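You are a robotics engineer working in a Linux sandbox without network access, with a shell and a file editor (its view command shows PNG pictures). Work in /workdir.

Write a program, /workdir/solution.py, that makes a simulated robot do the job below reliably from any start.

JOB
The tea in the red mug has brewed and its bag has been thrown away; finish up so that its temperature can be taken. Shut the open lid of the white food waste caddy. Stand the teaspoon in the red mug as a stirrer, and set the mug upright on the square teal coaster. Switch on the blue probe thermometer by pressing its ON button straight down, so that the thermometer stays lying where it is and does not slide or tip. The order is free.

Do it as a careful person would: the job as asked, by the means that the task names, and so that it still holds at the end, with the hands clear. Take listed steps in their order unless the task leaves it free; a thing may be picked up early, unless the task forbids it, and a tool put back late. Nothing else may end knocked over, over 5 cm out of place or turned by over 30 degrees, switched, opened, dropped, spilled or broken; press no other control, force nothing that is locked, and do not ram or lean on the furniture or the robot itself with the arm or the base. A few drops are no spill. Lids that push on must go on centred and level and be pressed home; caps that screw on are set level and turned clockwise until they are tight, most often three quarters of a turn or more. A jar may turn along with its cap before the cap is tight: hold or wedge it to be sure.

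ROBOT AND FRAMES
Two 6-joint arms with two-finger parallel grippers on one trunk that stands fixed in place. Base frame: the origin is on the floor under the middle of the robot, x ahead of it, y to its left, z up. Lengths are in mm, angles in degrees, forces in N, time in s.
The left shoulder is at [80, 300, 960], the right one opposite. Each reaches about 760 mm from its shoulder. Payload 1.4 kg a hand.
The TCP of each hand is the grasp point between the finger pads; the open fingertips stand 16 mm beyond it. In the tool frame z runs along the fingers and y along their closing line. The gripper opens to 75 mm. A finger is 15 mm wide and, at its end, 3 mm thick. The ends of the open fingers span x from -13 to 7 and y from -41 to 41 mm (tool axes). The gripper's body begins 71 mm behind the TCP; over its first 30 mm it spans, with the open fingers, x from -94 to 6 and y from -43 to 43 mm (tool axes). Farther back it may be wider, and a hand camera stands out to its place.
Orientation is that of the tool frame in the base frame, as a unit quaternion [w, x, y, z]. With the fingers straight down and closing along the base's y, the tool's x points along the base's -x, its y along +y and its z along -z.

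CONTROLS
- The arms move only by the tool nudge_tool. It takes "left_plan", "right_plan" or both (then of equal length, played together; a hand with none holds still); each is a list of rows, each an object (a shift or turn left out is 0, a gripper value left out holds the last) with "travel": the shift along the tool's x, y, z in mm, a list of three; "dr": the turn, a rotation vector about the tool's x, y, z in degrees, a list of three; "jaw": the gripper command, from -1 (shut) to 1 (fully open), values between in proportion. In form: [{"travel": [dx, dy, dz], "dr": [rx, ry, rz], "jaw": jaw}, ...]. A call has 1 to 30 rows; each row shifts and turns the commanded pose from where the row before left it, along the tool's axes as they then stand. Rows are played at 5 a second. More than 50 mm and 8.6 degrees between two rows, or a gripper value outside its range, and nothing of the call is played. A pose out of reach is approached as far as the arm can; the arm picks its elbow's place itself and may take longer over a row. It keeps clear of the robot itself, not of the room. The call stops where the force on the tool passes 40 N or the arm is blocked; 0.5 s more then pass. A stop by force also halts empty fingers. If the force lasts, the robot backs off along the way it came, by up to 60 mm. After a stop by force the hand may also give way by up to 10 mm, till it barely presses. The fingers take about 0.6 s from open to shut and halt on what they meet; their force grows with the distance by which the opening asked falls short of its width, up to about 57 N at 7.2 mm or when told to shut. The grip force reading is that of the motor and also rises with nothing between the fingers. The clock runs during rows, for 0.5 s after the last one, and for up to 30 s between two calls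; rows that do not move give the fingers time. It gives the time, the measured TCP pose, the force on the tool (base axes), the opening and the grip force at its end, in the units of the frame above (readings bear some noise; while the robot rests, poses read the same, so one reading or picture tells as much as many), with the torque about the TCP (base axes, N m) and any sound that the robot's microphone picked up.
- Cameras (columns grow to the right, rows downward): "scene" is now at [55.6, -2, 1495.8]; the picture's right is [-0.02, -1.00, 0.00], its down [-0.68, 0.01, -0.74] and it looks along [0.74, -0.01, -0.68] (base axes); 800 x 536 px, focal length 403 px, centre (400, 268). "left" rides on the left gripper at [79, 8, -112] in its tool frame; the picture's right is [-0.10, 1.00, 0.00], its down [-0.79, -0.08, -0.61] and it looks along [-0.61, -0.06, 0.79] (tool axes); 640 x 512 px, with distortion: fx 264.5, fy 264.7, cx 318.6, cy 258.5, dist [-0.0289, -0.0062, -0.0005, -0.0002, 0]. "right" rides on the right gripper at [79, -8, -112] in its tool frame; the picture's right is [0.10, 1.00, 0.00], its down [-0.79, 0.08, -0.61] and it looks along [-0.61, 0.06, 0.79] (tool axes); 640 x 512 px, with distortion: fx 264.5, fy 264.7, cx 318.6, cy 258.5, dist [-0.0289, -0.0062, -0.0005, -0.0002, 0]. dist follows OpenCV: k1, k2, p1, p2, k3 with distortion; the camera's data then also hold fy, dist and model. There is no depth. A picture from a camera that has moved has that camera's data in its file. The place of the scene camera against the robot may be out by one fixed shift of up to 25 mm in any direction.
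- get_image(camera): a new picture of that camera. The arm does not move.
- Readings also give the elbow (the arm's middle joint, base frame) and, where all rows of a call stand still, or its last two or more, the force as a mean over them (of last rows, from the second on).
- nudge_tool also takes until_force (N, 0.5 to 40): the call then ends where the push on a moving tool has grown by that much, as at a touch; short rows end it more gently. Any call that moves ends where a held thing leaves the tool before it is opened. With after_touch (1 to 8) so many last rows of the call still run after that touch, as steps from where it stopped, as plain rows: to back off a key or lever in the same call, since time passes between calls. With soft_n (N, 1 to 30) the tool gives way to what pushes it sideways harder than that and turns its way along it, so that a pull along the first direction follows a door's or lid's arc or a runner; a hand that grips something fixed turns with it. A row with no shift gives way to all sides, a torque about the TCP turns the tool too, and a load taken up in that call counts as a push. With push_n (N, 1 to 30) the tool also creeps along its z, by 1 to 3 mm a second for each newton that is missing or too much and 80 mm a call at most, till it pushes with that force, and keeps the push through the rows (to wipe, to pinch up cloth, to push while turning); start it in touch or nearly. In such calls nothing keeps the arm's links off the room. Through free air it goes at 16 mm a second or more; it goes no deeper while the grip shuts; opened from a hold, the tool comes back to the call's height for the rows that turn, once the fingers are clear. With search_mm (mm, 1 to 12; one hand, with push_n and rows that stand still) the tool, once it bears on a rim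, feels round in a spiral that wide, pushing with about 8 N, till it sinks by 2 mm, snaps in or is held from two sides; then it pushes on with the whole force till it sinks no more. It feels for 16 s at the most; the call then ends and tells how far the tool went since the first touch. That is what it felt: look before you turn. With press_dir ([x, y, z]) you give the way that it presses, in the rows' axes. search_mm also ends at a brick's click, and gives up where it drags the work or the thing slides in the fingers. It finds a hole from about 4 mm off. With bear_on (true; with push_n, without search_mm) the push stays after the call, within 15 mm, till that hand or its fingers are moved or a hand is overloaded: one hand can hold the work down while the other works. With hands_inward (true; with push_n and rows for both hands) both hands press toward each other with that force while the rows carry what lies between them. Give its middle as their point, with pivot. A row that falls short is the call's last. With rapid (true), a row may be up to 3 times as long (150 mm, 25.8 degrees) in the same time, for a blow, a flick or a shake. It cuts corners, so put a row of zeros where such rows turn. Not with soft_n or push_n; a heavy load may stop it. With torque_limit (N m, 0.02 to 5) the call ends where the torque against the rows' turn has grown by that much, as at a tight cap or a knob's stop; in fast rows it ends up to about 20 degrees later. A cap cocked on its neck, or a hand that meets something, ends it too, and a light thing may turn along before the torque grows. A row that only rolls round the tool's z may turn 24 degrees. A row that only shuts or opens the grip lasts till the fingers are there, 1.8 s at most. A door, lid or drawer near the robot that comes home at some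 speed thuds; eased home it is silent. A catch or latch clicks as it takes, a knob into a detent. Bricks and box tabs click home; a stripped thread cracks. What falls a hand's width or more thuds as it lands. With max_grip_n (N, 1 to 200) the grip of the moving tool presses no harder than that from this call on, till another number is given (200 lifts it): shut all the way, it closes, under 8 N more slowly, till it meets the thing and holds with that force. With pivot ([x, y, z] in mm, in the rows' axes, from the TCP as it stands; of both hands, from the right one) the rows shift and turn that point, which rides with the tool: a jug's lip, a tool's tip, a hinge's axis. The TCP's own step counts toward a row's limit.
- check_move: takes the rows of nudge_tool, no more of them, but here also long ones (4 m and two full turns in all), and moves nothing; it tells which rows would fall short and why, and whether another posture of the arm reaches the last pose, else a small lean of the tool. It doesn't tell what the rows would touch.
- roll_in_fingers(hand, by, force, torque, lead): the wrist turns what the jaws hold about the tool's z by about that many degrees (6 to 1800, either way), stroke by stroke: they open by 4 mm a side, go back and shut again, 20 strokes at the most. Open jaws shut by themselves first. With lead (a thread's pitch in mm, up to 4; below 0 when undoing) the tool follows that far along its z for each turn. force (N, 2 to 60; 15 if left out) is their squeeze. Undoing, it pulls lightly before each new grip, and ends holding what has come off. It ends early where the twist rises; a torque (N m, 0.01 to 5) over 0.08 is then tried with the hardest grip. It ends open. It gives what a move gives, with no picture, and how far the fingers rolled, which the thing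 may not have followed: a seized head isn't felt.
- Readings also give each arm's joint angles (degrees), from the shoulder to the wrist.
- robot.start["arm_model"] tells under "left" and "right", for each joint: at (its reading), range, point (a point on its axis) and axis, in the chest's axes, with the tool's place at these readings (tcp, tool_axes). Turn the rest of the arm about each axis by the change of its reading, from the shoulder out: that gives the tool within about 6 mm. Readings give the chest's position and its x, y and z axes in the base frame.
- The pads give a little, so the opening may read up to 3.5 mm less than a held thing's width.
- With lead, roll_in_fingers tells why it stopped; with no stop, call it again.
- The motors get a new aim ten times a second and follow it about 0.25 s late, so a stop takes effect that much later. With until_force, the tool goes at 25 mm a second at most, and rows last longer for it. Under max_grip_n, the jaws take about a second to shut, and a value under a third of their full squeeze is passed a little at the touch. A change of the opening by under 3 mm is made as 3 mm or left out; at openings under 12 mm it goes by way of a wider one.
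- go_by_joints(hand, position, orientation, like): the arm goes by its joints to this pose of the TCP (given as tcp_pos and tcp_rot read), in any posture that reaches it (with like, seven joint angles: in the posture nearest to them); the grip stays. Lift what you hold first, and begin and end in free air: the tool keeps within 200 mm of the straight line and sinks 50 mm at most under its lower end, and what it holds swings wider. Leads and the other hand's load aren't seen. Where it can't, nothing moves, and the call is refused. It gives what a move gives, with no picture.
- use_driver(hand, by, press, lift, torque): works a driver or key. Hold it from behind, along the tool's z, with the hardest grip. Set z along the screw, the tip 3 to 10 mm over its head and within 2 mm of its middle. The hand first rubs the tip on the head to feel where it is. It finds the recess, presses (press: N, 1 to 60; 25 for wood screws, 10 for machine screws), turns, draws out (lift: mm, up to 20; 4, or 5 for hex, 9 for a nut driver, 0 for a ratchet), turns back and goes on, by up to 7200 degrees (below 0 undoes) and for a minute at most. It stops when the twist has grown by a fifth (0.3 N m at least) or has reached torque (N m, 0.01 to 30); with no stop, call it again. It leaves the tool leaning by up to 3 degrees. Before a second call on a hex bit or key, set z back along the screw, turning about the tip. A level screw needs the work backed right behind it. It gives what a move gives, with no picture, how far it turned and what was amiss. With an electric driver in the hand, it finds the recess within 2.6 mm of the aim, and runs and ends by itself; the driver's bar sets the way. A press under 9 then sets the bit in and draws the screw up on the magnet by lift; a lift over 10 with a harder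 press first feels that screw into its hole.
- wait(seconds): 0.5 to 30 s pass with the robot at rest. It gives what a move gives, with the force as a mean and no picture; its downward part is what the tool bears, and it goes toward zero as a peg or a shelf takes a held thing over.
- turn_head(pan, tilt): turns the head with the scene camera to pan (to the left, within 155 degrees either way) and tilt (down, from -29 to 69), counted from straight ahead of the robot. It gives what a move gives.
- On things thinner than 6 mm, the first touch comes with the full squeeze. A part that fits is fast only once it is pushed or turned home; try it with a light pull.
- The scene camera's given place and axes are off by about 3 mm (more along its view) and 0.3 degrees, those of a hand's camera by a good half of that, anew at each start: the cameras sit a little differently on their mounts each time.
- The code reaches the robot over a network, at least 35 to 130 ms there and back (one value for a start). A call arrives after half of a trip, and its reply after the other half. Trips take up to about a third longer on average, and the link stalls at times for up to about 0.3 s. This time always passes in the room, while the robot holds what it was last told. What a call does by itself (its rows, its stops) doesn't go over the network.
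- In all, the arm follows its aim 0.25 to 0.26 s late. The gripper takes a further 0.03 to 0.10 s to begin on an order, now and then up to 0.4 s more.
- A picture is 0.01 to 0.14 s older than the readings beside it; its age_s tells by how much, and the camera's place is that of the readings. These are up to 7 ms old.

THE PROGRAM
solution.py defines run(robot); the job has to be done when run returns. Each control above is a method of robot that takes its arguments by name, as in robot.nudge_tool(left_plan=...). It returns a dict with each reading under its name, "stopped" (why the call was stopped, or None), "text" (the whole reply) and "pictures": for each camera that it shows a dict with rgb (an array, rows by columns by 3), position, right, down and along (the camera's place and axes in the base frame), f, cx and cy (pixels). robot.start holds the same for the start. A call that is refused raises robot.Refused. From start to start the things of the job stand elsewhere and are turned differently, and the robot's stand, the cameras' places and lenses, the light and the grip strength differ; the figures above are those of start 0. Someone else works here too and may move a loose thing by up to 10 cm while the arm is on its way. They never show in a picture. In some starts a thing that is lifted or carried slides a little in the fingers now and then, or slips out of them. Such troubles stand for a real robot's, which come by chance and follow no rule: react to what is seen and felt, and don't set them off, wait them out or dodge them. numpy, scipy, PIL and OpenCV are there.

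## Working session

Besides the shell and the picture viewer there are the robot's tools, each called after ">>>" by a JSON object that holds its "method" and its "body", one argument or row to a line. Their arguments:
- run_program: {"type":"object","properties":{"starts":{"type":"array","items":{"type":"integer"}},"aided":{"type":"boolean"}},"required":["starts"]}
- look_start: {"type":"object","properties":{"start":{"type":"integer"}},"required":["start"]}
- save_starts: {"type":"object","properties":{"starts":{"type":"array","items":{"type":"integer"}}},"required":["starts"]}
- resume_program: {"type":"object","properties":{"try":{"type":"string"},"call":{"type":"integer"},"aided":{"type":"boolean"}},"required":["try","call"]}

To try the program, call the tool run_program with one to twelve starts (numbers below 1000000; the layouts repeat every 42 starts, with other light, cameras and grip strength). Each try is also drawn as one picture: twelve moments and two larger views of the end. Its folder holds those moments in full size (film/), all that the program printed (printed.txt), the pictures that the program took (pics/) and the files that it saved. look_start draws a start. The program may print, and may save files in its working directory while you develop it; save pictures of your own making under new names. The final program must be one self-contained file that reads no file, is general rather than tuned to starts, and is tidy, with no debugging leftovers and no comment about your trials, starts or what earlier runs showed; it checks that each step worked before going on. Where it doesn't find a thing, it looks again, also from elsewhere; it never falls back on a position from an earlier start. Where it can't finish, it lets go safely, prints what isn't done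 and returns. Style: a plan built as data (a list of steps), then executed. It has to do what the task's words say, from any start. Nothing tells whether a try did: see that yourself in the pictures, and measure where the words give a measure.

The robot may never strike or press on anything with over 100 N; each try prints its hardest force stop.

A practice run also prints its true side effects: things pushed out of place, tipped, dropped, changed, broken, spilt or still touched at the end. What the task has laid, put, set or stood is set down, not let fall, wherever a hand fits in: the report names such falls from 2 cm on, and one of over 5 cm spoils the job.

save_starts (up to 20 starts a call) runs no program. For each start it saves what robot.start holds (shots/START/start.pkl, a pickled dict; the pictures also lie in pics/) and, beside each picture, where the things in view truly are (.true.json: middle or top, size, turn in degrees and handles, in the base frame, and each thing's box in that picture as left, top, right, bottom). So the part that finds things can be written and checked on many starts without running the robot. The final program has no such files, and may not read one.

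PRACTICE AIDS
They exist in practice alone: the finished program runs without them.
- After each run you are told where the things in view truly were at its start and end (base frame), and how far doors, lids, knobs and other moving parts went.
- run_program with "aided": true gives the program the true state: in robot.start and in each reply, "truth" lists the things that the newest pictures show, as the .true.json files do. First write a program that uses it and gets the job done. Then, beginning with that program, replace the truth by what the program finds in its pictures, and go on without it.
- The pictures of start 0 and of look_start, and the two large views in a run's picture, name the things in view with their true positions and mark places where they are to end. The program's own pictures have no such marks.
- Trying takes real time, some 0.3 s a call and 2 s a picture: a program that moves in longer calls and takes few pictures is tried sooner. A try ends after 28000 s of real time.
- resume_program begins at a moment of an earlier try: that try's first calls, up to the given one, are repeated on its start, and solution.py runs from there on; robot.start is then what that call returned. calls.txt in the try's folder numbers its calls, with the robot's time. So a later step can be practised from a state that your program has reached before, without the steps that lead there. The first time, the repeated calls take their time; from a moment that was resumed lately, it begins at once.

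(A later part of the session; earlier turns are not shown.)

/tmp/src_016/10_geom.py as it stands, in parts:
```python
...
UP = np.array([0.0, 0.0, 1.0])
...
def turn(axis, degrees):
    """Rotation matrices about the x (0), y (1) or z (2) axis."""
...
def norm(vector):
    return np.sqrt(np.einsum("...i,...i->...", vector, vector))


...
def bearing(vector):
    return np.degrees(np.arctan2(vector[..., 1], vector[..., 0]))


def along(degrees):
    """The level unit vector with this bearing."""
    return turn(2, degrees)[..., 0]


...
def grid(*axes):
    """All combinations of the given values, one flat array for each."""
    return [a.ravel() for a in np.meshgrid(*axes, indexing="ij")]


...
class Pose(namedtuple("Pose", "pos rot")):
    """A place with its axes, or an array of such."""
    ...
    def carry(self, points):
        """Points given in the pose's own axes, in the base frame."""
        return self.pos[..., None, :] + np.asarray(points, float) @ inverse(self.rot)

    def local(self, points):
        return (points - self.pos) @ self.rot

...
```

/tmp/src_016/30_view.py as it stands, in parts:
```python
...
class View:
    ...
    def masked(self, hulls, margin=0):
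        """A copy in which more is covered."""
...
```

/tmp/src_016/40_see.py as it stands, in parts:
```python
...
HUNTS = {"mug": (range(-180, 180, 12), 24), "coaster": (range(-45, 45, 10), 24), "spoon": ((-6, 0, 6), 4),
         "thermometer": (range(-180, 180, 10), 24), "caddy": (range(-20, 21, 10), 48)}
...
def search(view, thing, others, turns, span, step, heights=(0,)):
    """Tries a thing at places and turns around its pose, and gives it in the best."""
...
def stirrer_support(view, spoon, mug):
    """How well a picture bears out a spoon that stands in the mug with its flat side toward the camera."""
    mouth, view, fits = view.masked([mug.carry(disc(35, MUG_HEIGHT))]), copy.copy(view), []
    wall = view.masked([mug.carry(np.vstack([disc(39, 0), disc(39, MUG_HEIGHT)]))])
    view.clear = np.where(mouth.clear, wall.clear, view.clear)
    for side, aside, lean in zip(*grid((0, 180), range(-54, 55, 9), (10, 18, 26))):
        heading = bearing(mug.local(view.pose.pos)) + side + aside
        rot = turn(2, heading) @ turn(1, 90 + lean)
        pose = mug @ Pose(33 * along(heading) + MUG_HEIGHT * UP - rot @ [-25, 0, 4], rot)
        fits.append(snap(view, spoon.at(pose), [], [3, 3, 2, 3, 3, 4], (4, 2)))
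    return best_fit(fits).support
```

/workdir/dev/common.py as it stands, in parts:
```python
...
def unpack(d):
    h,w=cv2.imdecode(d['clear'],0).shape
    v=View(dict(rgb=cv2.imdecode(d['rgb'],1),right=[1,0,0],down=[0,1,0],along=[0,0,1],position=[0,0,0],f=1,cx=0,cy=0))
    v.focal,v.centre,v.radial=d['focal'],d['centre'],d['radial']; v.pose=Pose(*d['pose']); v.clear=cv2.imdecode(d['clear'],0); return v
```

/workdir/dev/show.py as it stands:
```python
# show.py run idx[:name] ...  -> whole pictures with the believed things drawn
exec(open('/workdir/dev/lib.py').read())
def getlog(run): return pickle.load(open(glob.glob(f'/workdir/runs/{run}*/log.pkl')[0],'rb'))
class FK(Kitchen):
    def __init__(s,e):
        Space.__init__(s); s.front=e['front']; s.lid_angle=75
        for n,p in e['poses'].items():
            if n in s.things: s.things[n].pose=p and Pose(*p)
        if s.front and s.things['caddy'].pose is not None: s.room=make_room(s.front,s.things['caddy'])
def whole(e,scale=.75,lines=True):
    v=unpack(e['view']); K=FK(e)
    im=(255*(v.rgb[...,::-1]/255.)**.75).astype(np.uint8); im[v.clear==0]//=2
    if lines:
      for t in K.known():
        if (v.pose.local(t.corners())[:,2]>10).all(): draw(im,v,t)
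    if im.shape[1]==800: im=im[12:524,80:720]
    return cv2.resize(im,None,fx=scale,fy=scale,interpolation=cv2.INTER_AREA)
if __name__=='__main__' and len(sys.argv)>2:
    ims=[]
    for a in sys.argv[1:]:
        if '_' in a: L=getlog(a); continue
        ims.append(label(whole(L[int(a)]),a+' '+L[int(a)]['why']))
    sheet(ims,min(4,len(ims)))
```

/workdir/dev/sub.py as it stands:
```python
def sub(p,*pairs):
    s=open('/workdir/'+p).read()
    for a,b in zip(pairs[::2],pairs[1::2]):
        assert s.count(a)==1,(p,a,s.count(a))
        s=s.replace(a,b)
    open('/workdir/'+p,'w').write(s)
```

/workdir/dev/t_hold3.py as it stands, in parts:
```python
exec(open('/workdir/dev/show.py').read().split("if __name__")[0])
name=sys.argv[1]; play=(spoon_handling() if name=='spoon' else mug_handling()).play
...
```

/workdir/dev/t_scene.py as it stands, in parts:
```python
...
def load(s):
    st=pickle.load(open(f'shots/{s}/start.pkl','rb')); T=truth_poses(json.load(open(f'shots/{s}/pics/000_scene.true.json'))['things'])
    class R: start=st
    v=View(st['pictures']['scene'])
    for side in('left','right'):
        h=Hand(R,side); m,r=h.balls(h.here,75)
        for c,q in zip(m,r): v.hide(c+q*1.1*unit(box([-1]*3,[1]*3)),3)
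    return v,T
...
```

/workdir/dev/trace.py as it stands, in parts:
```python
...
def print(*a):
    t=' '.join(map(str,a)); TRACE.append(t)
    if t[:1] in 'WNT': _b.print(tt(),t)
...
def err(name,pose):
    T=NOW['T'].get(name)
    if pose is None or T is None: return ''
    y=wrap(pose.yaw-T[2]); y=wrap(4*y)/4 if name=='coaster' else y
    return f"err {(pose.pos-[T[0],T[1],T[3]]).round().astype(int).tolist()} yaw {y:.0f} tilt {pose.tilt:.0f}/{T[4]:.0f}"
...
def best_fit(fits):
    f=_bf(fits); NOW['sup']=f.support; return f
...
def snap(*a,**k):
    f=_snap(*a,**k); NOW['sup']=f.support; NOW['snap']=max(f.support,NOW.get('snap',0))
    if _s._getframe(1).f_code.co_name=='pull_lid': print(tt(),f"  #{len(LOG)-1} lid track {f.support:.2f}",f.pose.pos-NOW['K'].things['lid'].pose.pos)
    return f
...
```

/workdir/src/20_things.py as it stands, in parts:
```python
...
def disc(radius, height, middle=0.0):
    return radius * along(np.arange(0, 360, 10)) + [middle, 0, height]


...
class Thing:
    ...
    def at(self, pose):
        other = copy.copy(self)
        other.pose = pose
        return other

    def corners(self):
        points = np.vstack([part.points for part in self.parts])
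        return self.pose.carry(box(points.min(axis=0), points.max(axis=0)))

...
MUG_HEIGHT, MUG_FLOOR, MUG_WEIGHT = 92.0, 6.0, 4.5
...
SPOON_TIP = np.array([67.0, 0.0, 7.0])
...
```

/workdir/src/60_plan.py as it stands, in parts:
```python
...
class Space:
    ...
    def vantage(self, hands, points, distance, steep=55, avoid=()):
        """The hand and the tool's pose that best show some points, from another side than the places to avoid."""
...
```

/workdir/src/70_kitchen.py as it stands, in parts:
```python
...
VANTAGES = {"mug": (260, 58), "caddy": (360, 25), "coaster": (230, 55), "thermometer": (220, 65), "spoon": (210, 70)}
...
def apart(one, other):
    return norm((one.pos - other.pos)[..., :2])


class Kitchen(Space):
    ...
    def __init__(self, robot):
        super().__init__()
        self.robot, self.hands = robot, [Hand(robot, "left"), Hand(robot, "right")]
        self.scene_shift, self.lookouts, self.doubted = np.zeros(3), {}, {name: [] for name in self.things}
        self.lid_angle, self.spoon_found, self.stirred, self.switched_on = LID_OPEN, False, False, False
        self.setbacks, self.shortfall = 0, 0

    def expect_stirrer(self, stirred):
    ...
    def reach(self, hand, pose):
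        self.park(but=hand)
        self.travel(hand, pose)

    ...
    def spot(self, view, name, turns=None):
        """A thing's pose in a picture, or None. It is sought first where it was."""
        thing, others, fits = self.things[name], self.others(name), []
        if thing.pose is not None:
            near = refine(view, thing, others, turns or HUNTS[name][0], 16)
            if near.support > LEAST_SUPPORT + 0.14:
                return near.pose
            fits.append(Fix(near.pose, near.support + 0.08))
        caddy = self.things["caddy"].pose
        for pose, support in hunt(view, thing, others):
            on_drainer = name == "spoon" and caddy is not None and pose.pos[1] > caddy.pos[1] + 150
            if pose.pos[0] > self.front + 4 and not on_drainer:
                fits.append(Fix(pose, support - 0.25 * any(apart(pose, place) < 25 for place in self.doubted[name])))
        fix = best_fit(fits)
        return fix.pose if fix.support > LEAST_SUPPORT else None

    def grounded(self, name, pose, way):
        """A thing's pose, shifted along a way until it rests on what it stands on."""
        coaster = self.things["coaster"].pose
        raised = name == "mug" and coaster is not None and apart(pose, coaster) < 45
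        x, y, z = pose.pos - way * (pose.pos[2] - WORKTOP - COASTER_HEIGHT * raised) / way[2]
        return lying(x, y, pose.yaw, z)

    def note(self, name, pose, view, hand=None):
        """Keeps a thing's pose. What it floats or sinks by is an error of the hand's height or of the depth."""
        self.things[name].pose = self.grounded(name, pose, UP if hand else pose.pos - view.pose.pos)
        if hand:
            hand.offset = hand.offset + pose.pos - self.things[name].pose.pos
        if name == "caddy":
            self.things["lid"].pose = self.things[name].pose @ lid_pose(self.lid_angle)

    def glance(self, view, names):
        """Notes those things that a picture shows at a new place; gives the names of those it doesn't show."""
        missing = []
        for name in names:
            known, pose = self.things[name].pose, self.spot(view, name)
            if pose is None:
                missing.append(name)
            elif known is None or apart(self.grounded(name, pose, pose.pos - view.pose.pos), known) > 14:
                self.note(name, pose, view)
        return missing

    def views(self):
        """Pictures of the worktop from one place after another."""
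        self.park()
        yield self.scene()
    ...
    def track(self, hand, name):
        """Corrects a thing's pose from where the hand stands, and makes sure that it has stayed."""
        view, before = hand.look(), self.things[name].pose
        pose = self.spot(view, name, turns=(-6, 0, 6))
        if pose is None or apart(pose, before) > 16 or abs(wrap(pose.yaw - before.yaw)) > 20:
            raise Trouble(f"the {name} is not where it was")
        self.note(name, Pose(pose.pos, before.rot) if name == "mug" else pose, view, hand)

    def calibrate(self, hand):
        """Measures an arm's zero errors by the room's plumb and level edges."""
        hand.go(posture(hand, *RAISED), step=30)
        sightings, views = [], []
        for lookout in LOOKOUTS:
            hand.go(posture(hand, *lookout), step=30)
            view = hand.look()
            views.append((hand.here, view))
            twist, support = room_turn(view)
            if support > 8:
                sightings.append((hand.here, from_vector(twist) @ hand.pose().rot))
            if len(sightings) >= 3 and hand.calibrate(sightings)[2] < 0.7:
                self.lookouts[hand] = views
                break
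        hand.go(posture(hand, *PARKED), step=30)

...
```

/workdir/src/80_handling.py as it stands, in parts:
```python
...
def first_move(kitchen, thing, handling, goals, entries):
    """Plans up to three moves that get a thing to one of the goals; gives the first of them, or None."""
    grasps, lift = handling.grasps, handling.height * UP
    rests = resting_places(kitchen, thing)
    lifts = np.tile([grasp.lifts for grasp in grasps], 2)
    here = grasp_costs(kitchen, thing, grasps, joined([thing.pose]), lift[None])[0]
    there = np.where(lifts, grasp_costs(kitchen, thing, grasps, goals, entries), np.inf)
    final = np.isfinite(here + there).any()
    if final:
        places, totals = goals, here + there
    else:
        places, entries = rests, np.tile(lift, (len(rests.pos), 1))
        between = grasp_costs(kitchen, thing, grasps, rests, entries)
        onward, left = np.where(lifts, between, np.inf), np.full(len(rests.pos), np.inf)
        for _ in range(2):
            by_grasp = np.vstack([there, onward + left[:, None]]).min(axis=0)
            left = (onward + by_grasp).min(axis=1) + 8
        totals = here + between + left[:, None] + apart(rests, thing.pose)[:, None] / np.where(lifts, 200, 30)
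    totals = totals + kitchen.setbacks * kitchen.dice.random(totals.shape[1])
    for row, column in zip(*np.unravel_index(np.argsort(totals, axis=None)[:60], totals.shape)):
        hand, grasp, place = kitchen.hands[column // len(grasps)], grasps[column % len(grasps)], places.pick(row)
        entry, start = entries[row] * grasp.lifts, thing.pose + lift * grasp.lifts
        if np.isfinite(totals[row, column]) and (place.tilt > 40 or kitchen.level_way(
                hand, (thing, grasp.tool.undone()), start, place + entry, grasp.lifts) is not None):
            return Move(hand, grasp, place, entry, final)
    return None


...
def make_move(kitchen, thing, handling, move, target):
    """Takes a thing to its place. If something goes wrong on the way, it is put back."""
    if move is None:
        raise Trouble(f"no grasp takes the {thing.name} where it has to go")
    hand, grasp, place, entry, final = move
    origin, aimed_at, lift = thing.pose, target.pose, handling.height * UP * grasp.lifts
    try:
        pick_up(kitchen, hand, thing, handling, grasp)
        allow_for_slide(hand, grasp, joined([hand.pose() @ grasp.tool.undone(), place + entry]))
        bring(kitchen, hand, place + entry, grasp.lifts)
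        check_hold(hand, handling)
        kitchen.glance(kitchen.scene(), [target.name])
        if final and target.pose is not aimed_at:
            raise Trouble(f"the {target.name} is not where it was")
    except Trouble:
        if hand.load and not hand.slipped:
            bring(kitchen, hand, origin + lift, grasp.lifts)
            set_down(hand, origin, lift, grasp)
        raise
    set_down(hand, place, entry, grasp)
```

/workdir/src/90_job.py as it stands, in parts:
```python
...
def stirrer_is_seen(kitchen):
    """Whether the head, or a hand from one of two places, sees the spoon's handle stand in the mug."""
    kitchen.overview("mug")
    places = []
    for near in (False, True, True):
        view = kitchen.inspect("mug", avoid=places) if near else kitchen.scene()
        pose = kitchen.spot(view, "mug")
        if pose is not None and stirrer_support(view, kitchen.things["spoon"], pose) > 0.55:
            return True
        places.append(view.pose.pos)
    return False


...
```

View /tmp/s.png

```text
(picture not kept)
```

```bash
cd /workdir && cat > /tmp/e.py <<'E'
exec(open('/workdir/dev/sub.py').read())
sub('dev/show.py',"        for n,p in e['poses'].items(): s.things[n].pose=p and Pose(*p)","        for n,p in e['poses'].items():\n            if n in s.things: s.things[n].pose=p and Pose(*p)")
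E
python /tmp/e.py; cat > dev/t_stir.py <<'E'
exec(open('/workdir/dev/show.py').read().split("if __name__")[0])
import re
def stir2(view, spoon, mug, leans):
    mouth, view, fits = view.masked([mug.carry(disc(35, MUG_HEIGHT))]), copy.copy(view), []
    wall = view.masked([mug.carry(np.vstack([disc(39, 0), disc(39, MUG_HEIGHT)]))])
    view.clear = np.where(mouth.clear, wall.clear, view.clear)
    for side, aside, lean in zip(*grid((0, 180), range(-54, 55, 9), leans)):
        heading = bearing(mug.local(view.pose.pos)) + side + aside
        rot = turn(2, heading) @ turn(1, 90 + lean)
        pose = mug @ Pose(33 * along(heading) + MUG_HEIGHT * UP - rot @ [67 - 87 / np.cos(np.radians(lean)), 0, 4], rot)
        fits.append(snap(view, spoon.at(pose), [], [3, 3, 2, 3, 3, 4], (4, 2)))
    return best_fit(fits).support
for run in sys.argv[1:]:
    L=getlog(run); n=0
    for l in open(glob.glob(f'runs/{run}*/trace.txt')[0]):
        m=re.search(r'#(\d+) stirrer (\S+)',l)
        if not m: continue
        n+=1
        if n>6: break
        e=L[int(m[1])]; v=unpack(e['view']); K=FK(e); pose=K.spot(v,'mug') if setattr(K,'doubted',{'mug':[]}) is None else 0
        print(run,m[1],e['cam'],m[2],'tilt',round(e['T']['spoon'][4]),' '.join('%.2f'%stir2(v,K.things['spoon'],pose,(a,)) for a in (10,19,28,37)),flush=True)
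E
(python dev/t_stir.py 018_start22 016_start22 018_start0 018_start4 018_start7 > /tmp/o1 2>&1 & python dev/t_stir.py 016_start20 016_start29 018_start28 018_start20 016_start11 016_start6 016_start7 016_start9 > /tmp/o2 2>&1; wait); cat /tmp/o1 /tmp/o2
```

```text
018_start22 60 scene 0.20 tilt 128 0.30 0.15 0.18 0.19
018_start22 61 right 0.44 tilt 128 0.47 0.45 0.42 0.70
018_start22 62 left 0.24 tilt 128 0.22 0.21 0.29 0.12
018_start22 79 scene 0.20 tilt 128 0.32 0.14 0.20 0.18
018_start22 80 right 0.53 tilt 128 0.38 0.45 0.42 0.64
018_start22 81 left 0.27 tilt 128 0.21 0.21 0.33 0.13
016_start22 79 scene 0.28 tilt 0 0.23 0.18 0.17 0.16
016_start22 80 right 0.30 tilt 0 0.31 0.28 0.23 0.21
016_start22 81 left 0.18 tilt 0 0.18 0.15 0.16 0.08
016_start22 89 scene 0.33 tilt 115 0.39 0.32 0.35 0.44
016_start22 90 right 0.83 tilt 115 0.60 0.82 0.82 0.73
016_start22 135 scene 0.31 tilt 115 0.54 0.31 0.35 0.46
018_start0 43 scene 0.75 tilt 71 0.53 0.57 0.68 0.58
018_start4 48 scene 0.76 tilt 62 0.49 0.71 0.86 0.70
018_start7 48 scene 0.81 tilt 72 0.88 0.79 0.80 0.50
016_start20 36 scene 0.21 tilt 178 0.34 0.19 0.09 0.10
016_start20 37 right 0.26 tilt 178 0.25 0.24 0.22 0.19
016_start20 38 left 0.20 tilt 178 0.13 0.16 0.21 0.10
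016_start20 47 scene 0.24 tilt 178 0.25 0.14 0.09 0.11
016_start20 48 right 0.26 tilt 178 0.27 0.24 0.21 0.18
016_start20 49 left 0.19 tilt 178 0.13 0.23 0.16 0.11
016_start29 55 scene 0.36 tilt 120 0.44 0.33 0.38 0.29
016_start29 56 right 0.68 tilt 120 0.53 0.54 0.65 0.57
018_start28 42 scene 0.74 tilt 65 0.70 0.75 0.62 0.53
018_start28 70 scene 0.77 tilt 62 0.68 0.88 0.80 0.83
018_start20 36 scene 0.37 tilt 118 0.26 0.27 0.14 0.16
018_start20 37 right 0.69 tilt 118 0.45 0.51 0.77 0.43
016_start11 36 scene 0.70 tilt 74 0.67 0.65 0.74 0.62
016_start6 53 scene 0.82 tilt 73 0.62 0.81 0.71 0.51
016_start7 54 scene 0.74 tilt 70 0.69 0.70 0.68 0.53
016_start9 41 scene 0.80 tilt 67 0.77 0.77 0.63 0.55
```

```bash
cd /workdir && cat > /tmp/e.py <<'E'
exec(open('/workdir/dev/sub.py').read())
sub('src/40_see.py','range(-54, 55, 9), (10, 18, 26))):','range(-54, 55, 9), (10, 19, 28, 37))):',
'''        rot = turn(2, heading) @ turn(1, 90 + lean)
        pose = mug @ Pose(33 * along(heading) + MUG_HEIGHT * UP - rot @ [-25, 0, 4], rot)
''','''        rot = turn(2, heading) @ turn(1, 90 + lean)
        at_rim = [SPOON_TIP[0] - (MUG_HEIGHT - MUG_FLOOR) / np.cos(np.radians(lean)), 0, 4]
        pose = mug @ Pose(33 * along(heading) + MUG_HEIGHT * UP - rot @ at_rim, rot)
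''')
sub('src/90_job.py','pose) > 0.55:','pose) > 0.5:')
sub('src/70_kitchen.py','''        self.setbacks, self.shortfall = 0, 0
''','''        self.witness, self.setbacks, self.shortfall = {}, 0, 0
''',
'''turns or HUNTS[name][0], 16)''','''turns or HUNTS[name][0], 20)''',
'''        if hand:
            hand.offset =''','''        self.witness[name] = hand
        if hand:
            hand.offset =''',
'''apart(pose, before) > 16 or''','''apart(pose, before) > 26 or''',
'''    def calibrate(self, hand):
        """Measures an arm's''','''    def confirm(self, hand, name):
        """Has a hand measure a thing for itself, as the two arms' measures differ a little."""
        if self.witness[name] is not hand:
            self.reach(*self.vantage([hand], self.things[name].corners(), *VANTAGES[name]))
            self.track(hand, name)

    def calibrate(self, hand):
        """Measures an arm's''')
sub('src/80_handling.py','''    origin, aimed_at, lift = thing.pose, target.pose, handling.height * UP * grasp.lifts
''','''    if final:
        planned = target.pose
        kitchen.confirm(hand, target.name)
        place += target.pose.pos - planned.pos
    kitchen.confirm(hand, thing.name)
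    origin, aimed_at, lift = thing.pose, target.pose, handling.height * UP * grasp.lifts
''')
E
python /tmp/e.py; sed -n '/^def make_move/,$p' src/80_handling.py
```

```text
def make_move(kitchen, thing, handling, move, target):
    """Takes a thing to its place. If something goes wrong on the way, it is put back."""
    if move is None:
        raise Trouble(f"no grasp takes the {thing.name} where it has to go")
    hand, grasp, place, entry, final = move
    if final:
        planned = target.pose
        kitchen.confirm(hand, target.name)
        place += target.pose.pos - planned.pos
    kitchen.confirm(hand, thing.name)
    origin, aimed_at, lift = thing.pose, target.pose, handling.height * UP * grasp.lifts
    try:
        pick_up(kitchen, hand, thing, handling, grasp)
        allow_for_slide(hand, grasp, joined([hand.pose() @ grasp.tool.undone(), place + entry]))
        bring(kitchen, hand, place + entry, grasp.lifts)
        check_hold(hand, handling)
        kitchen.glance(kitchen.scene(), [target.name])
        if final and target.pose is not aimed_at:
            raise Trouble(f"the {target.name} is not where it was")
    except Trouble:
        if hand.load and not hand.slipped:
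            bring(kitchen, hand, origin + lift, grasp.lifts)
            set_down(hand, origin, lift, grasp)
        raise
    set_down(hand, place, entry, grasp)
```

```bash
cd /workdir && cat > dev/t_bias.py <<'E'
exec(open('/workdir/dev/show.py').read().split("if __name__")[0])
import re
R=[]
for d in sorted(sum([glob.glob(f'runs/{a}*') for a in sys.argv[1:]],[])):
    try: L=pickle.load(open(d+'/log.pkl','rb'))
    except OSError: continue
    seen=set()
    for l in open(d+'/trace.txt'):
        m=re.search(r'#(\d+) (inspect|track) (\w+) ([lr]) sup (\S+) dz (\S+) moved \S+ err \[(-?\d+), (-?\d+)',l)
        if not m or m[3]=='caddy': continue
        e=L[int(m[1])]; err=np.array([float(m[7]),float(m[8]),0]); key=(m[2],m[3],m[4],tuple((e['here']/5).round()))
        if norm(err)>25 or key in seen: continue
        seen.add(key); a=e['here']; v=Pose(*e['view']['pose']); T=e['T'][m[3]]; s=np.array([T[0],T[1],T[3]])-v.pos
        R.append((d[5:],m[2],m[3],m[4],err@along(a[0]),err@along(a[0]+90)*(1 if m[4]=='l' else -1),norm((e['tool'][0]-[80,300*(1 if m[4]=='l' else -1),0])[:2]),e['tool'][0][2],*a,norm(s),err[0],err[1]))
pickle.dump(R,open('/tmp/R.pkl','wb'))
for why in('inspect','track'):
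  for n in('mug','coaster','spoon','thermometer'):
    for h in 'lr':
        X=np.array([r[4:] for r in R if r[1:4]==(why,n,h)])
        if len(X): print(why,n,h,len(X),'rad %.1f±%.1f tan(out) %.1f±%.1f reach %.0f z %.0f | x %.1f y %.1f'%(X[:,0].mean(),X[:,0].std(),X[:,1].mean(),X[:,1].std(),X[:,2].mean(),X[:,3].mean(),X[:,-2].mean(),X[:,-1].mean()))
# within-run regression
X=np.array([r[4:] for r in R]); g=np.array([r[0]+r[3] for r in R]); sg=np.array([1 if r[3]=='l' else -1 for r in R])
F=np.c_[X[:,2]/100,X[:,3]/100,X[:,4]*sg/30,X[:,5:8].sum(1)/30,X[:,8]*sg/30,X[:,9]*sg/30,X[:,10]/100]; Y=X[:,:2].copy()
for k in set(g): F[g==k]-=F[g==k].mean(0); Y[g==k]-=Y[g==k].mean(0)
c=np.linalg.lstsq(F,Y,rcond=None)[0]; print('reach z head pitch yaw roll dist\n',c.T,Y.std(0),(Y-F@c).std(0),len(Y))
E
python dev/t_bias.py 011 013 014 015 016 018
```

```text
Traceback (most recent call last):
  File "/workdir/dev/t_bias.py", line 8, in <module>
    for l in open(d+'/trace.txt'):
             ~~~~^^^^^^^^^^^^^^^^
FileNotFoundError: [Errno 2] No such file or directory: 'runs/011_start17/trace.txt'
```

```bash
cd /workdir && ls runs/*/trace.txt | wc -l; python dev/t_bias.py 014 015 016 018
```

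```text
16Traceback (most recent call last):
  File "/workdir/dev/t_bias.py", line 8, in <module>
    for l in open(d+'/trace.txt'):
             ~~~~^^^^^^^^^^^^^^^^
FileNotFoundError: [Errno 2] No such file or directory: 'runs/014_start3/trace.txt'
```

```bash
cd /workdir && sed -i "s|for l in open(d+'/trace.txt'):|for l in open((glob.glob(d+'/trace.txt')+[d+'/printed.txt'])[0]):|" dev/t_bias.py && python dev/t_bias.py 011 013 014 015 016 018
```

```text
inspect mug l 44 rad 3.1±4.2 tan(out) -3.7±5.0 reach 521 z 1088 | x 1.7 y -4.7
inspect mug r 73 rad 4.7±3.0 tan(out) 0.1±3.2 reach 524 z 1077 | x 4.5 y 1.1
inspect coaster r 34 rad 2.2±3.2 tan(out) 0.3±2.3 reach 571 z 994 | x 2.1 y 0.1
inspect spoon l 35 rad -0.3±2.9 tan(out) -1.8±3.1 reach 459 z 977 | x -1.0 y -1.5
inspect spoon r 22 rad -0.9±2.7 tan(out) 0.1±2.8 reach 442 z 985 | x -0.9 y -0.6
inspect thermometer r 21 rad 1.5±2.6 tan(out) 2.0±1.2 reach 429 z 995 | x 1.9 y -1.7
track mug l 13 rad 1.6±4.6 tan(out) -1.5±3.7 reach 597 z 1016 | x 1.4 y -2.5
track mug r 28 rad 2.2±3.0 tan(out) 0.8±3.6 reach 584 z 1024 | x 2.2 y -0.1
track spoon l 15 rad -0.5±3.2 tan(out) -0.1±4.6 reach 444 z 944 | x -0.7 y 0.3
track spoon r 31 rad -1.3±2.2 tan(out) 1.8±3.1 reach 451 z 946 | x -1.0 y -2.5
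track thermometer r 21 rad 0.3±2.2 tan(out) 2.1±2.0 reach 419 z 963 | x 0.9 y -1.9
reach z head pitch yaw roll dist
 [[ 0.4  1.4  1.8 -0.6 -1.   0.2  1.2]
 [-1.4  2.8  1.2  0.1 -0.7  0.1 -2.5]] [2.4 2.2] [1.4 1.9] 337
```

```bash
cd /workdir && cat > /tmp/e.py <<'E'
exec(open('/workdir/dev/sub.py').read())
sub('src/80_handling.py','''    kitchen.confirm(hand, thing.name)
''','')
sub('src/70_kitchen.py','''        self.witness, self.setbacks, self.shortfall = {}, 0, 0
''','''        self.witness, self.glimpsed, self.setbacks, self.shortfall = {}, {}, 0, 0
''',
'''            if pose is None:
                missing.append(name)
            elif known is None or apart(self.grounded(name, pose, pose.pos - view.pose.pos), known) > 14:
                self.note(name, pose, view)
''','''            if pose is None:
                missing.append(name)
                continue
            seen = self.grounded(name, pose, pose.pos - view.pose.pos)
            steady = name in self.glimpsed and apart(seen, self.glimpsed[name]) < 9
            if known is None or apart(seen, known) > (26 if steady else 12):
                self.note(name, pose, view)
            self.glimpsed[name] = seen
''')
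E
python /tmp/e.py; ./build.sh src/*.py dev/common.py dev/trace.py && python -c "import ast;ast.parse(open('solution.py').read())"
```

```text
(no output)
```

>>> {"method": "run_program", "body": {
  "starts": [28,64,61,43,44,47,50,52],
  "aided": true
}}

```text
start 28: the program ran to its end; ended at 328 s after 156 calls; force stops 0; side effects: none; picture: runs/019_start28/film.png
truly, at the start (base frame, mm): caddy lid middle [708.0, 200.0, 1155.0], turned to 75.0 degrees (shut 0.0, open 75.0); probe thermometer button middle [444.0, -232.0, 918.0], slid to -0.0 (shut 0.0, open 3.0); teaspoon middle [490.0, 139.0, 905.0], turned 110.0 degrees; mug middle [640.0, 18.0, 946.0], turned -125.0 degrees; coaster middle [639.0, -176.0, 903.0], turned -55.0 degrees; probe thermometer middle [472.0, -319.0, 908.0], turned -72.0 degrees; cleaning cloth middle [521.0, 515.0, 906.0], its own corners [[493.0, 642.0, 904.0], [458.0, 406.0, 904.0], [461.0, 405.0, 906.0], [495.0, 639.0, 906.0]], 56% lying open; food waste caddy middle [660.0, 200.0, 1008.0], turned -90.0 degrees; dishwasher door middle [430.0, 450.0, 520.0], turned to -0.0 degrees (shut 0.0, open 88.0); end cupboard door middle [409.0, -137.0, 511.0], turned to 0.0 degrees (shut 0.0, open 105.0)
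truly, at the end (base frame, mm): caddy lid middle [659.0, 200.0, 1145.0], turned to -0.0 degrees (shut 0.0, open 75.0); probe thermometer button middle [444.0, -232.0, 918.0], slid to -0.0 (shut 0.0, open 3.0); teaspoon middle [623.0, -176.0, 971.0], turned 18.0 degrees; mug middle [621.0, -171.0, 952.0], turned 174.0 degrees; coaster middle [639.0, -176.0, 903.0], turned -55.0 degrees; probe thermometer middle [472.0, -319.0, 908.0], turned -72.0 degrees; cleaning cloth middle [521.0, 515.0, 906.0], its own corners [[493.0, 642.0, 904.0], [458.0, 406.0, 904.0], [461.0, 405.0, 906.0], [495.0, 639.0, 906.0]], 56% lying open
truly, parts that move: caddy lid turns from 0 (shut) to 75 (open) degrees: 75 at the start, -0 to 75 on the way, -0 at the end; probe thermometer button slides from 0 (shut) to 3 (open) mm: -0 at the start, -0 to 3 on the way, -0 at the end; dishwasher door turns from 0 (shut) to 88 (open) degrees: -0 at the start, -0 to -0 on the way, -0 at the end; end cupboard door turns from 0 (shut) to 105 (open) degrees: 0 at the start, 0 to 0 on the way, 0 at the end
 328 The job is done.

start 64: the program ran to its end; ended at 1207 s after 619 calls; force stops 0; side effects: none; picture: runs/019_start64/film.png
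truly, at the start (base frame, mm): caddy lid middle [758.0, 350.0, 1155.0], turned to 75.0 degrees (shut 0.0, open 75.0); probe thermometer button middle [430.0, -108.0, 918.0], slid to -0.0 (shut 0.0, open 3.0); teaspoon middle [600.0, 119.0, 905.0], turned -168.0 degrees; mug middle [728.0, 167.0, 946.0], turned 93.0 degrees; coaster middle [743.0, -64.0, 903.0], turned -55.0 degrees; probe thermometer middle [491.0, -40.0, 908.0], turned 48.0 degrees; food waste caddy middle [710.0, 350.0, 1008.0], turned -90.0 degrees
truly, at the end (base frame, mm): caddy lid middle [709.0, 350.0, 1145.0], turned to -0.0 degrees (shut 0.0, open 75.0); probe thermometer button middle [397.0, -75.0, 918.0], slid to -0.0 (shut 0.0, open 3.0); teaspoon middle [498.0, 94.0, 905.0], turned 91.0 degrees; mug middle [727.0, -56.0, 952.0], turned 148.0 degrees; coaster middle [749.0, -65.0, 903.0], turned -55.0 degrees; probe thermometer middle [486.0, -54.0, 908.0], turned 13.0 degrees; cleaning cloth middle [571.0, 665.0, 906.0], its own corners [[543.0, 792.0, 904.0], [508.0, 556.0, 904.0], [511.0, 555.0, 906.0], [545.0, 789.0, 906.0]], 56% lying open
truly, parts that move: caddy lid turns from 0 (shut) to 75 (open) degrees: 75 at the start, -0 to 75 on the way, -0 at the end; probe thermometer button slides from 0 (shut) to 3 (open) mm: -0 at the start, -0 to 0.7 on the way, -0 at the end; end cupboard door turns from 0 (shut) to 105 (open) degrees: 0 at the start, 0 to 0 on the way, 0 at the end
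 268 While trying to set the mug on the coaster: the left arm was stopped (stopped in row 2 (left hand): the arm was blocked; the commanded pose is now the measured one)
 341 While trying to set the mug on the coaster: the left arm was stopped (stopped in row 2 (left hand): the arm was blocked; the commanded pose is now the measured one)
 400 While trying to set the mug on the coaster: the left arm was stopped (stopped in row 6 (left hand): the held thing left the tool; the commanded pose is now the measured one)
 469 While trying to set the mug on the coaster: the left arm was stopped (stopped in row 2 (left hand): the arm was blocked; the commanded pose is now the measured one)
 581 While trying to stand the teaspoon in the mug: the fingers did not get hold of the spoon
 622 While trying to stand the teaspoon in the mug: the fingers did not get hold of the spoon
 663 While trying to stand the teaspoon in the mug: the fingers did not get hold of the spoon
 735 While trying to stand the teaspoon in the mug: the fingers did not get hold of the spoon
 967 While trying to stand the teaspoon in the mug: the fingers did not get hold of the spoon
1051 While trying to stand the teaspoon in the mug: the fingers did not get hold of the spoon
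1091 While trying to stand the teaspoon in the mug: the fingers did not get hold of the spoon
1207 The job is done.

start 61: the program ran to its end; ended at 410 s after 187 calls; force stops 0; side effects: none; picture: runs/019_start61/film.png
truly, at the start (base frame, mm): caddy lid middle [758.0, 250.0, 1155.0], turned to 75.0 degrees (shut 0.0, open 75.0); probe thermometer button middle [508.0, -132.0, 918.0], slid to -0.0 (shut 0.0, open 3.0); teaspoon middle [605.0, 71.0, 905.0], turned 160.0 degrees; mug middle [758.0, 44.0, 946.0], turned -58.0 degrees; coaster middle [701.0, -297.0, 903.0], turned 96.0 degrees; probe thermometer middle [507.0, -223.0, 908.0], turned -90.0 degrees; cleaning cloth middle [571.0, 565.0, 906.0], its own corners [[543.0, 692.0, 904.0], [508.0, 456.0, 904.0], [511.0, 455.0, 906.0], [545.0, 689.0, 906.0]], 56% lying open; food waste caddy middle [710.0, 250.0, 1008.0], turned -90.0 degrees
truly, at the end (base frame, mm): caddy lid middle [710.0, 250.0, 1145.0], turned to -0.0 degrees (shut 0.0, open 75.0); probe thermometer button middle [508.0, -132.0, 918.0], slid to -0.0 (shut 0.0, open 3.0); teaspoon middle [605.0, 71.0, 905.0], turned 160.0 degrees; mug middle [699.0, -312.0, 952.0], turned -104.0 degrees; coaster middle [701.0, -297.0, 903.0], turned 96.0 degrees; probe thermometer middle [507.0, -223.0, 908.0], turned -90.0 degrees; cleaning cloth middle [571.0, 565.0, 906.0], its own corners [[543.0, 692.0, 904.0], [508.0, 456.0, 904.0], [511.0, 455.0, 906.0], [545.0, 689.0, 906.0]], 56% lying open
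truly, parts that move: caddy lid turns from 0 (shut) to 75 (open) degrees: 75 at the start, -0 to 75 on the way, -0 at the end; probe thermometer button slides from 0 (shut) to 3 (open) mm: -0 at the start, -0 to 2.5 on the way, -0 at the end; end cupboard door turns from 0 (shut) to 105 (open) degrees: 0 at the start, 0 to 0 on the way, 0 at the end
 318 While trying to stand the teaspoon in the mug: no grasp takes the spoon where it has to go
 332 While trying to stand the teaspoon in the mug: no grasp takes the spoon where it has to go
 345 While trying to stand the teaspoon in the mug: no grasp takes the spoon where it has to go
 410 The job is done.

start 43: the program ran to its end; ended at 411 s after 191 calls; force stops 0; side effects: none; picture: runs/019_start43/film.png
truly, at the start (base frame, mm): caddy lid middle [708.0, 300.0, 1155.0], turned to 75.0 degrees (shut 0.0, open 75.0); probe thermometer button middle [486.0, -87.0, 918.0], slid to -0.0 (shut 0.0, open 3.0); teaspoon middle [466.0, 67.0, 905.0], turned 143.0 degrees; mug middle [607.0, -5.0, 946.0], turned 71.0 degrees; coaster middle [643.0, -228.0, 903.0], turned -83.0 degrees; probe thermometer middle [432.0, -161.0, 908.0], turned -126.0 degrees; food waste caddy middle [660.0, 300.0, 1008.0], turned -90.0 degrees; cleaning cloth middle [521.0, 615.0, 906.0], its own corners [[493.0, 742.0, 904.0], [458.0, 506.0, 904.0], [461.0, 505.0, 906.0], [495.0, 739.0, 906.0]], 56% lying open
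truly, at the end (base frame, mm): caddy lid middle [659.0, 300.0, 1145.0], turned to -0.0 degrees (shut 0.0, open 75.0); probe thermometer button middle [486.0, -87.0, 918.0], slid to -0.0 (shut 0.0, open 3.0); teaspoon middle [625.0, -227.0, 973.0], turned 9.0 degrees; mug middle [660.0, -214.0, 952.0], turned 40.0 degrees; coaster middle [643.0, -228.0, 903.0], turned -83.0 degrees; probe thermometer middle [432.0, -161.0, 908.0], turned -126.0 degrees; cleaning cloth middle [521.0, 615.0, 906.0], its own corners [[493.0, 742.0, 904.0], [458.0, 506.0, 904.0], [461.0, 505.0, 906.0], [495.0, 739.0, 906.0]], 56% lying open; food waste caddy middle [660.0, 300.0, 1008.0], turned -90.0 degrees
truly, parts that move: caddy lid turns from 0 (shut) to 75 (open) degrees: 75 at the start, -0 to 75 on the way, -0 at the end; probe thermometer button slides from 0 (shut) to 3 (open) mm: -0 at the start, -0 to 3 on the way, -0 at the end; end cupboard door turns from 0 (shut) to 105 (open) degrees: 0 at the start, 0 to 0 on the way, 0 at the end
 157 While trying to set the mug on the coaster: the right arm was stopped (stopped in row 5 (right hand): the held thing left the tool; the commanded pose is now the measured one)
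 260 While trying to stand the teaspoon in the mug: the spoon is not where it was
 410 The job is done.

start 44: the program ran to its end; ended at 610 s after 328 calls; force stops 0; side effects: none; picture: runs/019_start44/film.png
truly, at the start (base frame, mm): caddy lid middle [758.0, 150.0, 1155.0], turned to 75.0 degrees (shut 0.0, open 75.0); probe thermometer button middle [505.0, -184.0, 918.0], slid to -0.0 (shut 0.0, open 3.0); teaspoon middle [526.0, 79.0, 905.0], turned 162.0 degrees; mug middle [534.0, -42.0, 946.0], turned 46.0 degrees; coaster middle [723.0, -271.0, 903.0], turned -129.0 degrees; probe thermometer middle [483.0, -273.0, 908.0], turned -104.0 degrees; cleaning cloth middle [571.0, 465.0, 906.0], its own corners [[543.0, 592.0, 904.0], [508.0, 356.0, 904.0], [511.0, 355.0, 906.0], [545.0, 589.0, 906.0]], 56% lying open; dishwasher door middle [480.0, 400.0, 520.0], turned to -0.0 degrees (shut 0.0, open 88.0); end cupboard door middle [459.0, -187.0, 511.0], turned to 0.0 degrees (shut 0.0, open 105.0); food waste caddy middle [710.0, 150.0, 1008.0], turned -90.0 degrees
truly, at the end (base frame, mm): caddy lid middle [710.0, 151.0, 1145.0], turned to -0.0 degrees (shut 0.0, open 75.0); probe thermometer button middle [505.0, -184.0, 918.0], slid to -0.0 (shut 0.0, open 3.0); teaspoon middle [718.0, -273.0, 966.0], turned 8.0 degrees; mug middle [745.0, -273.0, 952.0], turned -6.0 degrees; coaster middle [723.0, -271.0, 903.0], turned -129.0 degrees; probe thermometer middle [483.0, -273.0, 908.0], turned -104.0 degrees; cleaning cloth middle [571.0, 465.0, 906.0], its own corners [[543.0, 592.0, 904.0], [508.0, 356.0, 904.0], [511.0, 355.0, 906.0], [545.0, 589.0, 906.0]], 56% lying open
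truly, parts that move: caddy lid turns from 0 (shut) to 75 (open) degrees: 75 at the start, -0 to 75 on the way, -0 at the end; probe thermometer button slides from 0 (shut) to 3 (open) mm: -0 at the start, -0 to 2.2 on the way, -0 at the end; dishwasher door turns from 0 (shut) to 88 (open) degrees: -0 at the start, -0 to -0 on the way, -0 at the end; end cupboard door turns from 0 (shut) to 105 (open) degrees: 0 at the start, 0 to 0 on the way, 0 at the end
 610 The job is done.

start 47: the program ran to its end; ended at 327 s after 149 calls; force stops 0; side effects: caddy tipped; caddy was pushed out of place; picture: runs/019_start47/film.png
truly, at the start (base frame, mm): caddy lid middle [708.0, 200.0, 1155.0], turned to 75.0 degrees (shut 0.0, open 75.0); probe thermometer button middle [445.0, -316.0, 918.0], slid to -0.0 (shut 0.0, open 3.0); teaspoon middle [432.0, 138.0, 905.0], turned -22.0 degrees; mug middle [634.0, -41.0, 946.0], turned -167.0 degrees; coaster middle [605.0, -207.0, 903.0], turned -110.0 degrees; probe thermometer middle [451.0, -225.0, 908.0], turned 86.0 degrees; cleaning cloth middle [521.0, 515.0, 906.0], its own corners [[493.0, 642.0, 904.0], [458.0, 406.0, 904.0], [461.0, 405.0, 906.0], [495.0, 639.0, 906.0]], 56% lying open; food waste caddy middle [660.0, 200.0, 1008.0], turned -90.0 degrees; dishwasher door middle [430.0, 450.0, 520.0], turned to -0.0 degrees (shut 0.0, open 88.0); end cupboard door middle [409.0, -137.0, 511.0], turned to 0.0 degrees (shut 0.0, open 105.0)
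truly, at the end (base frame, mm): caddy lid middle [743.0, 176.0, 991.0], turned to 0.0 degrees (shut 0.0, open 75.0); probe thermometer button middle [445.0, -316.0, 918.0], slid to -0.0 (shut 0.0, open 3.0); teaspoon middle [603.0, -200.0, 966.0], turned -64.0 degrees; mug middle [594.0, -216.0, 952.0], turned -150.0 degrees; coaster middle [606.0, -206.0, 903.0], turned -110.0 degrees; probe thermometer middle [451.0, -225.0, 908.0], turned 86.0 degrees; cleaning cloth middle [521.0, 515.0, 906.0], its own corners [[493.0, 642.0, 904.0], [458.0, 406.0, 904.0], [461.0, 405.0, 906.0], [495.0, 639.0, 906.0]], 56% lying open
truly, parts that move: caddy lid turns from 0 (shut) to 75 (open) degrees: 75 at the start, -0 to 75 on the way, 0 at the end; probe thermometer button slides from 0 (shut) to 3 (open) mm: -0 at the start, -0 to 3 on the way, -0 at the end; dishwasher door turns from 0 (shut) to 88 (open) degrees: -0 at the start, -0 to -0 on the way, -0 at the end; end cupboard door turns from 0 (shut) to 105 (open) degrees: 0 at the start, 0 to 0 on the way, 0 at the end
 327 The job is done.

start 50: the program ran to its end; ended at 270 s after 124 calls; force stops 0; side effects: none; picture: runs/019_start50/film.png
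truly, at the start (base frame, mm): caddy lid middle [708.0, 100.0, 1155.0], turned to 75.0 degrees (shut 0.0, open 75.0); teaspoon middle [451.0, 28.0, 905.0], turned 99.0 degrees; mug middle [539.0, -226.0, 946.0], turned -34.0 degrees; coaster middle [687.0, -209.0, 903.0], turned 7.0 degrees; probe thermometer middle [402.0, -378.0, 908.0], turned -97.0 degrees; cleaning cloth middle [521.0, 415.0, 906.0], its own corners [[493.0, 542.0, 904.0], [458.0, 306.0, 904.0], [461.0, 305.0, 906.0], [495.0, 539.0, 906.0]], 56% lying open; end cupboard door middle [409.0, -237.0, 511.0], turned to 0.0 degrees (shut 0.0, open 105.0); dishwasher door middle [430.0, 350.0, 520.0], turned to -0.0 degrees (shut 0.0, open 88.0); food waste caddy middle [660.0, 100.0, 1008.0], turned -90.0 degrees
truly, at the end (base frame, mm): caddy lid middle [659.0, 100.0, 1145.0], turned to -0.0 degrees (shut 0.0, open 75.0); probe thermometer button middle [413.0, -288.0, 918.0], slid to -0.0 (shut 0.0, open 3.0); teaspoon middle [673.0, -213.0, 971.0], turned 17.0 degrees; mug middle [706.0, -214.0, 952.0], turned -24.0 degrees; coaster middle [687.0, -209.0, 903.0], turned 7.0 degrees; probe thermometer middle [402.0, -378.0, 908.0], turned -97.0 degrees; cleaning cloth middle [521.0, 415.0, 906.0], its own corners [[493.0, 542.0, 904.0], [458.0, 306.0, 904.0], [461.0, 305.0, 906.0], [495.0, 539.0, 906.0]], 56% lying open
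truly, parts that move: caddy lid turns from 0 (shut) to 75 (open) degrees: 75 at the start, -0 to 75 on the way, -0 at the end; end cupboard door turns from 0 (shut) to 105 (open) degrees: 0 at the start, 0 to 0 on the way, 0 at the end; dishwasher door turns from 0 (shut) to 88 (open) degrees: -0 at the start, -0 to -0 on the way, -0 at the end; probe thermometer button slides from 0 (shut) to 3 (open) mm: -0 at the start, -0 to 3 on the way, -0 at the end
 270 The job is done.

start 52: the program ran to its end; ended at 333 s after 154 calls; force stops 0; side effects: none; picture: runs/019_start52/film.png
truly, at the start (base frame, mm): caddy lid middle [708.0, 200.0, 1155.0], turned to 75.0 degrees (shut 0.0, open 75.0); probe thermometer button middle [383.0, -223.0, 918.0], slid to -0.0 (shut 0.0, open 3.0); teaspoon middle [553.0, 51.0, 905.0], turned 16.0 degrees; mug middle [571.0, -114.0, 946.0], turned 3.0 degrees; coaster middle [667.0, -311.0, 903.0], turned 49.0 degrees; probe thermometer middle [436.0, -297.0, 908.0], turned -55.0 degrees; cleaning cloth middle [521.0, 515.0, 906.0], its own corners [[493.0, 642.0, 904.0], [458.0, 406.0, 904.0], [461.0, 405.0, 906.0], [495.0, 639.0, 906.0]], 56% lying open; food waste caddy middle [660.0, 200.0, 1008.0], turned -90.0 degrees; dishwasher door middle [430.0, 450.0, 520.0], turned to -0.0 degrees (shut 0.0, open 88.0); end cupboard door middle [409.0, -137.0, 511.0], turned to 0.0 degrees (shut 0.0, open 105.0)
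truly, at the end (base frame, mm): caddy lid middle [660.0, 200.0, 1146.0], turned to 0.4 degrees (shut 0.0, open 75.0); probe thermometer button middle [383.0, -223.0, 918.0], slid to -0.0 (shut 0.0, open 3.0); teaspoon middle [689.0, -307.0, 974.0], turned 176.0 degrees; mug middle [680.0, -321.0, 952.0], turned -42.0 degrees; coaster middle [667.0, -311.0, 903.0], turned 49.0 degrees; probe thermometer middle [436.0, -297.0, 908.0], turned -55.0 degrees; cleaning cloth middle [521.0, 515.0, 906.0], its own corners [[493.0, 642.0, 904.0], [458.0, 406.0, 904.0], [461.0, 405.0, 906.0], [495.0, 639.0, 906.0]], 56% lying open
truly, parts that move: caddy lid turns from 0 (shut) to 75 (open) degrees: 75 at the start, -0 to 75 on the way, 0.4 at the end; probe thermometer button slides from 0 (shut) to 3 (open) mm: -0 at the start, -0 to 3 on the way, -0 at the end; dishwasher door turns from 0 (shut) to 88 (open) degrees: -0 at the start, -0 to -0 on the way, -0 at the end; end cupboard door turns from 0 (shut) to 105 (open) degrees: 0 at the start, 0 to 0 on the way, 0 at the end
 333 The job is done.
```

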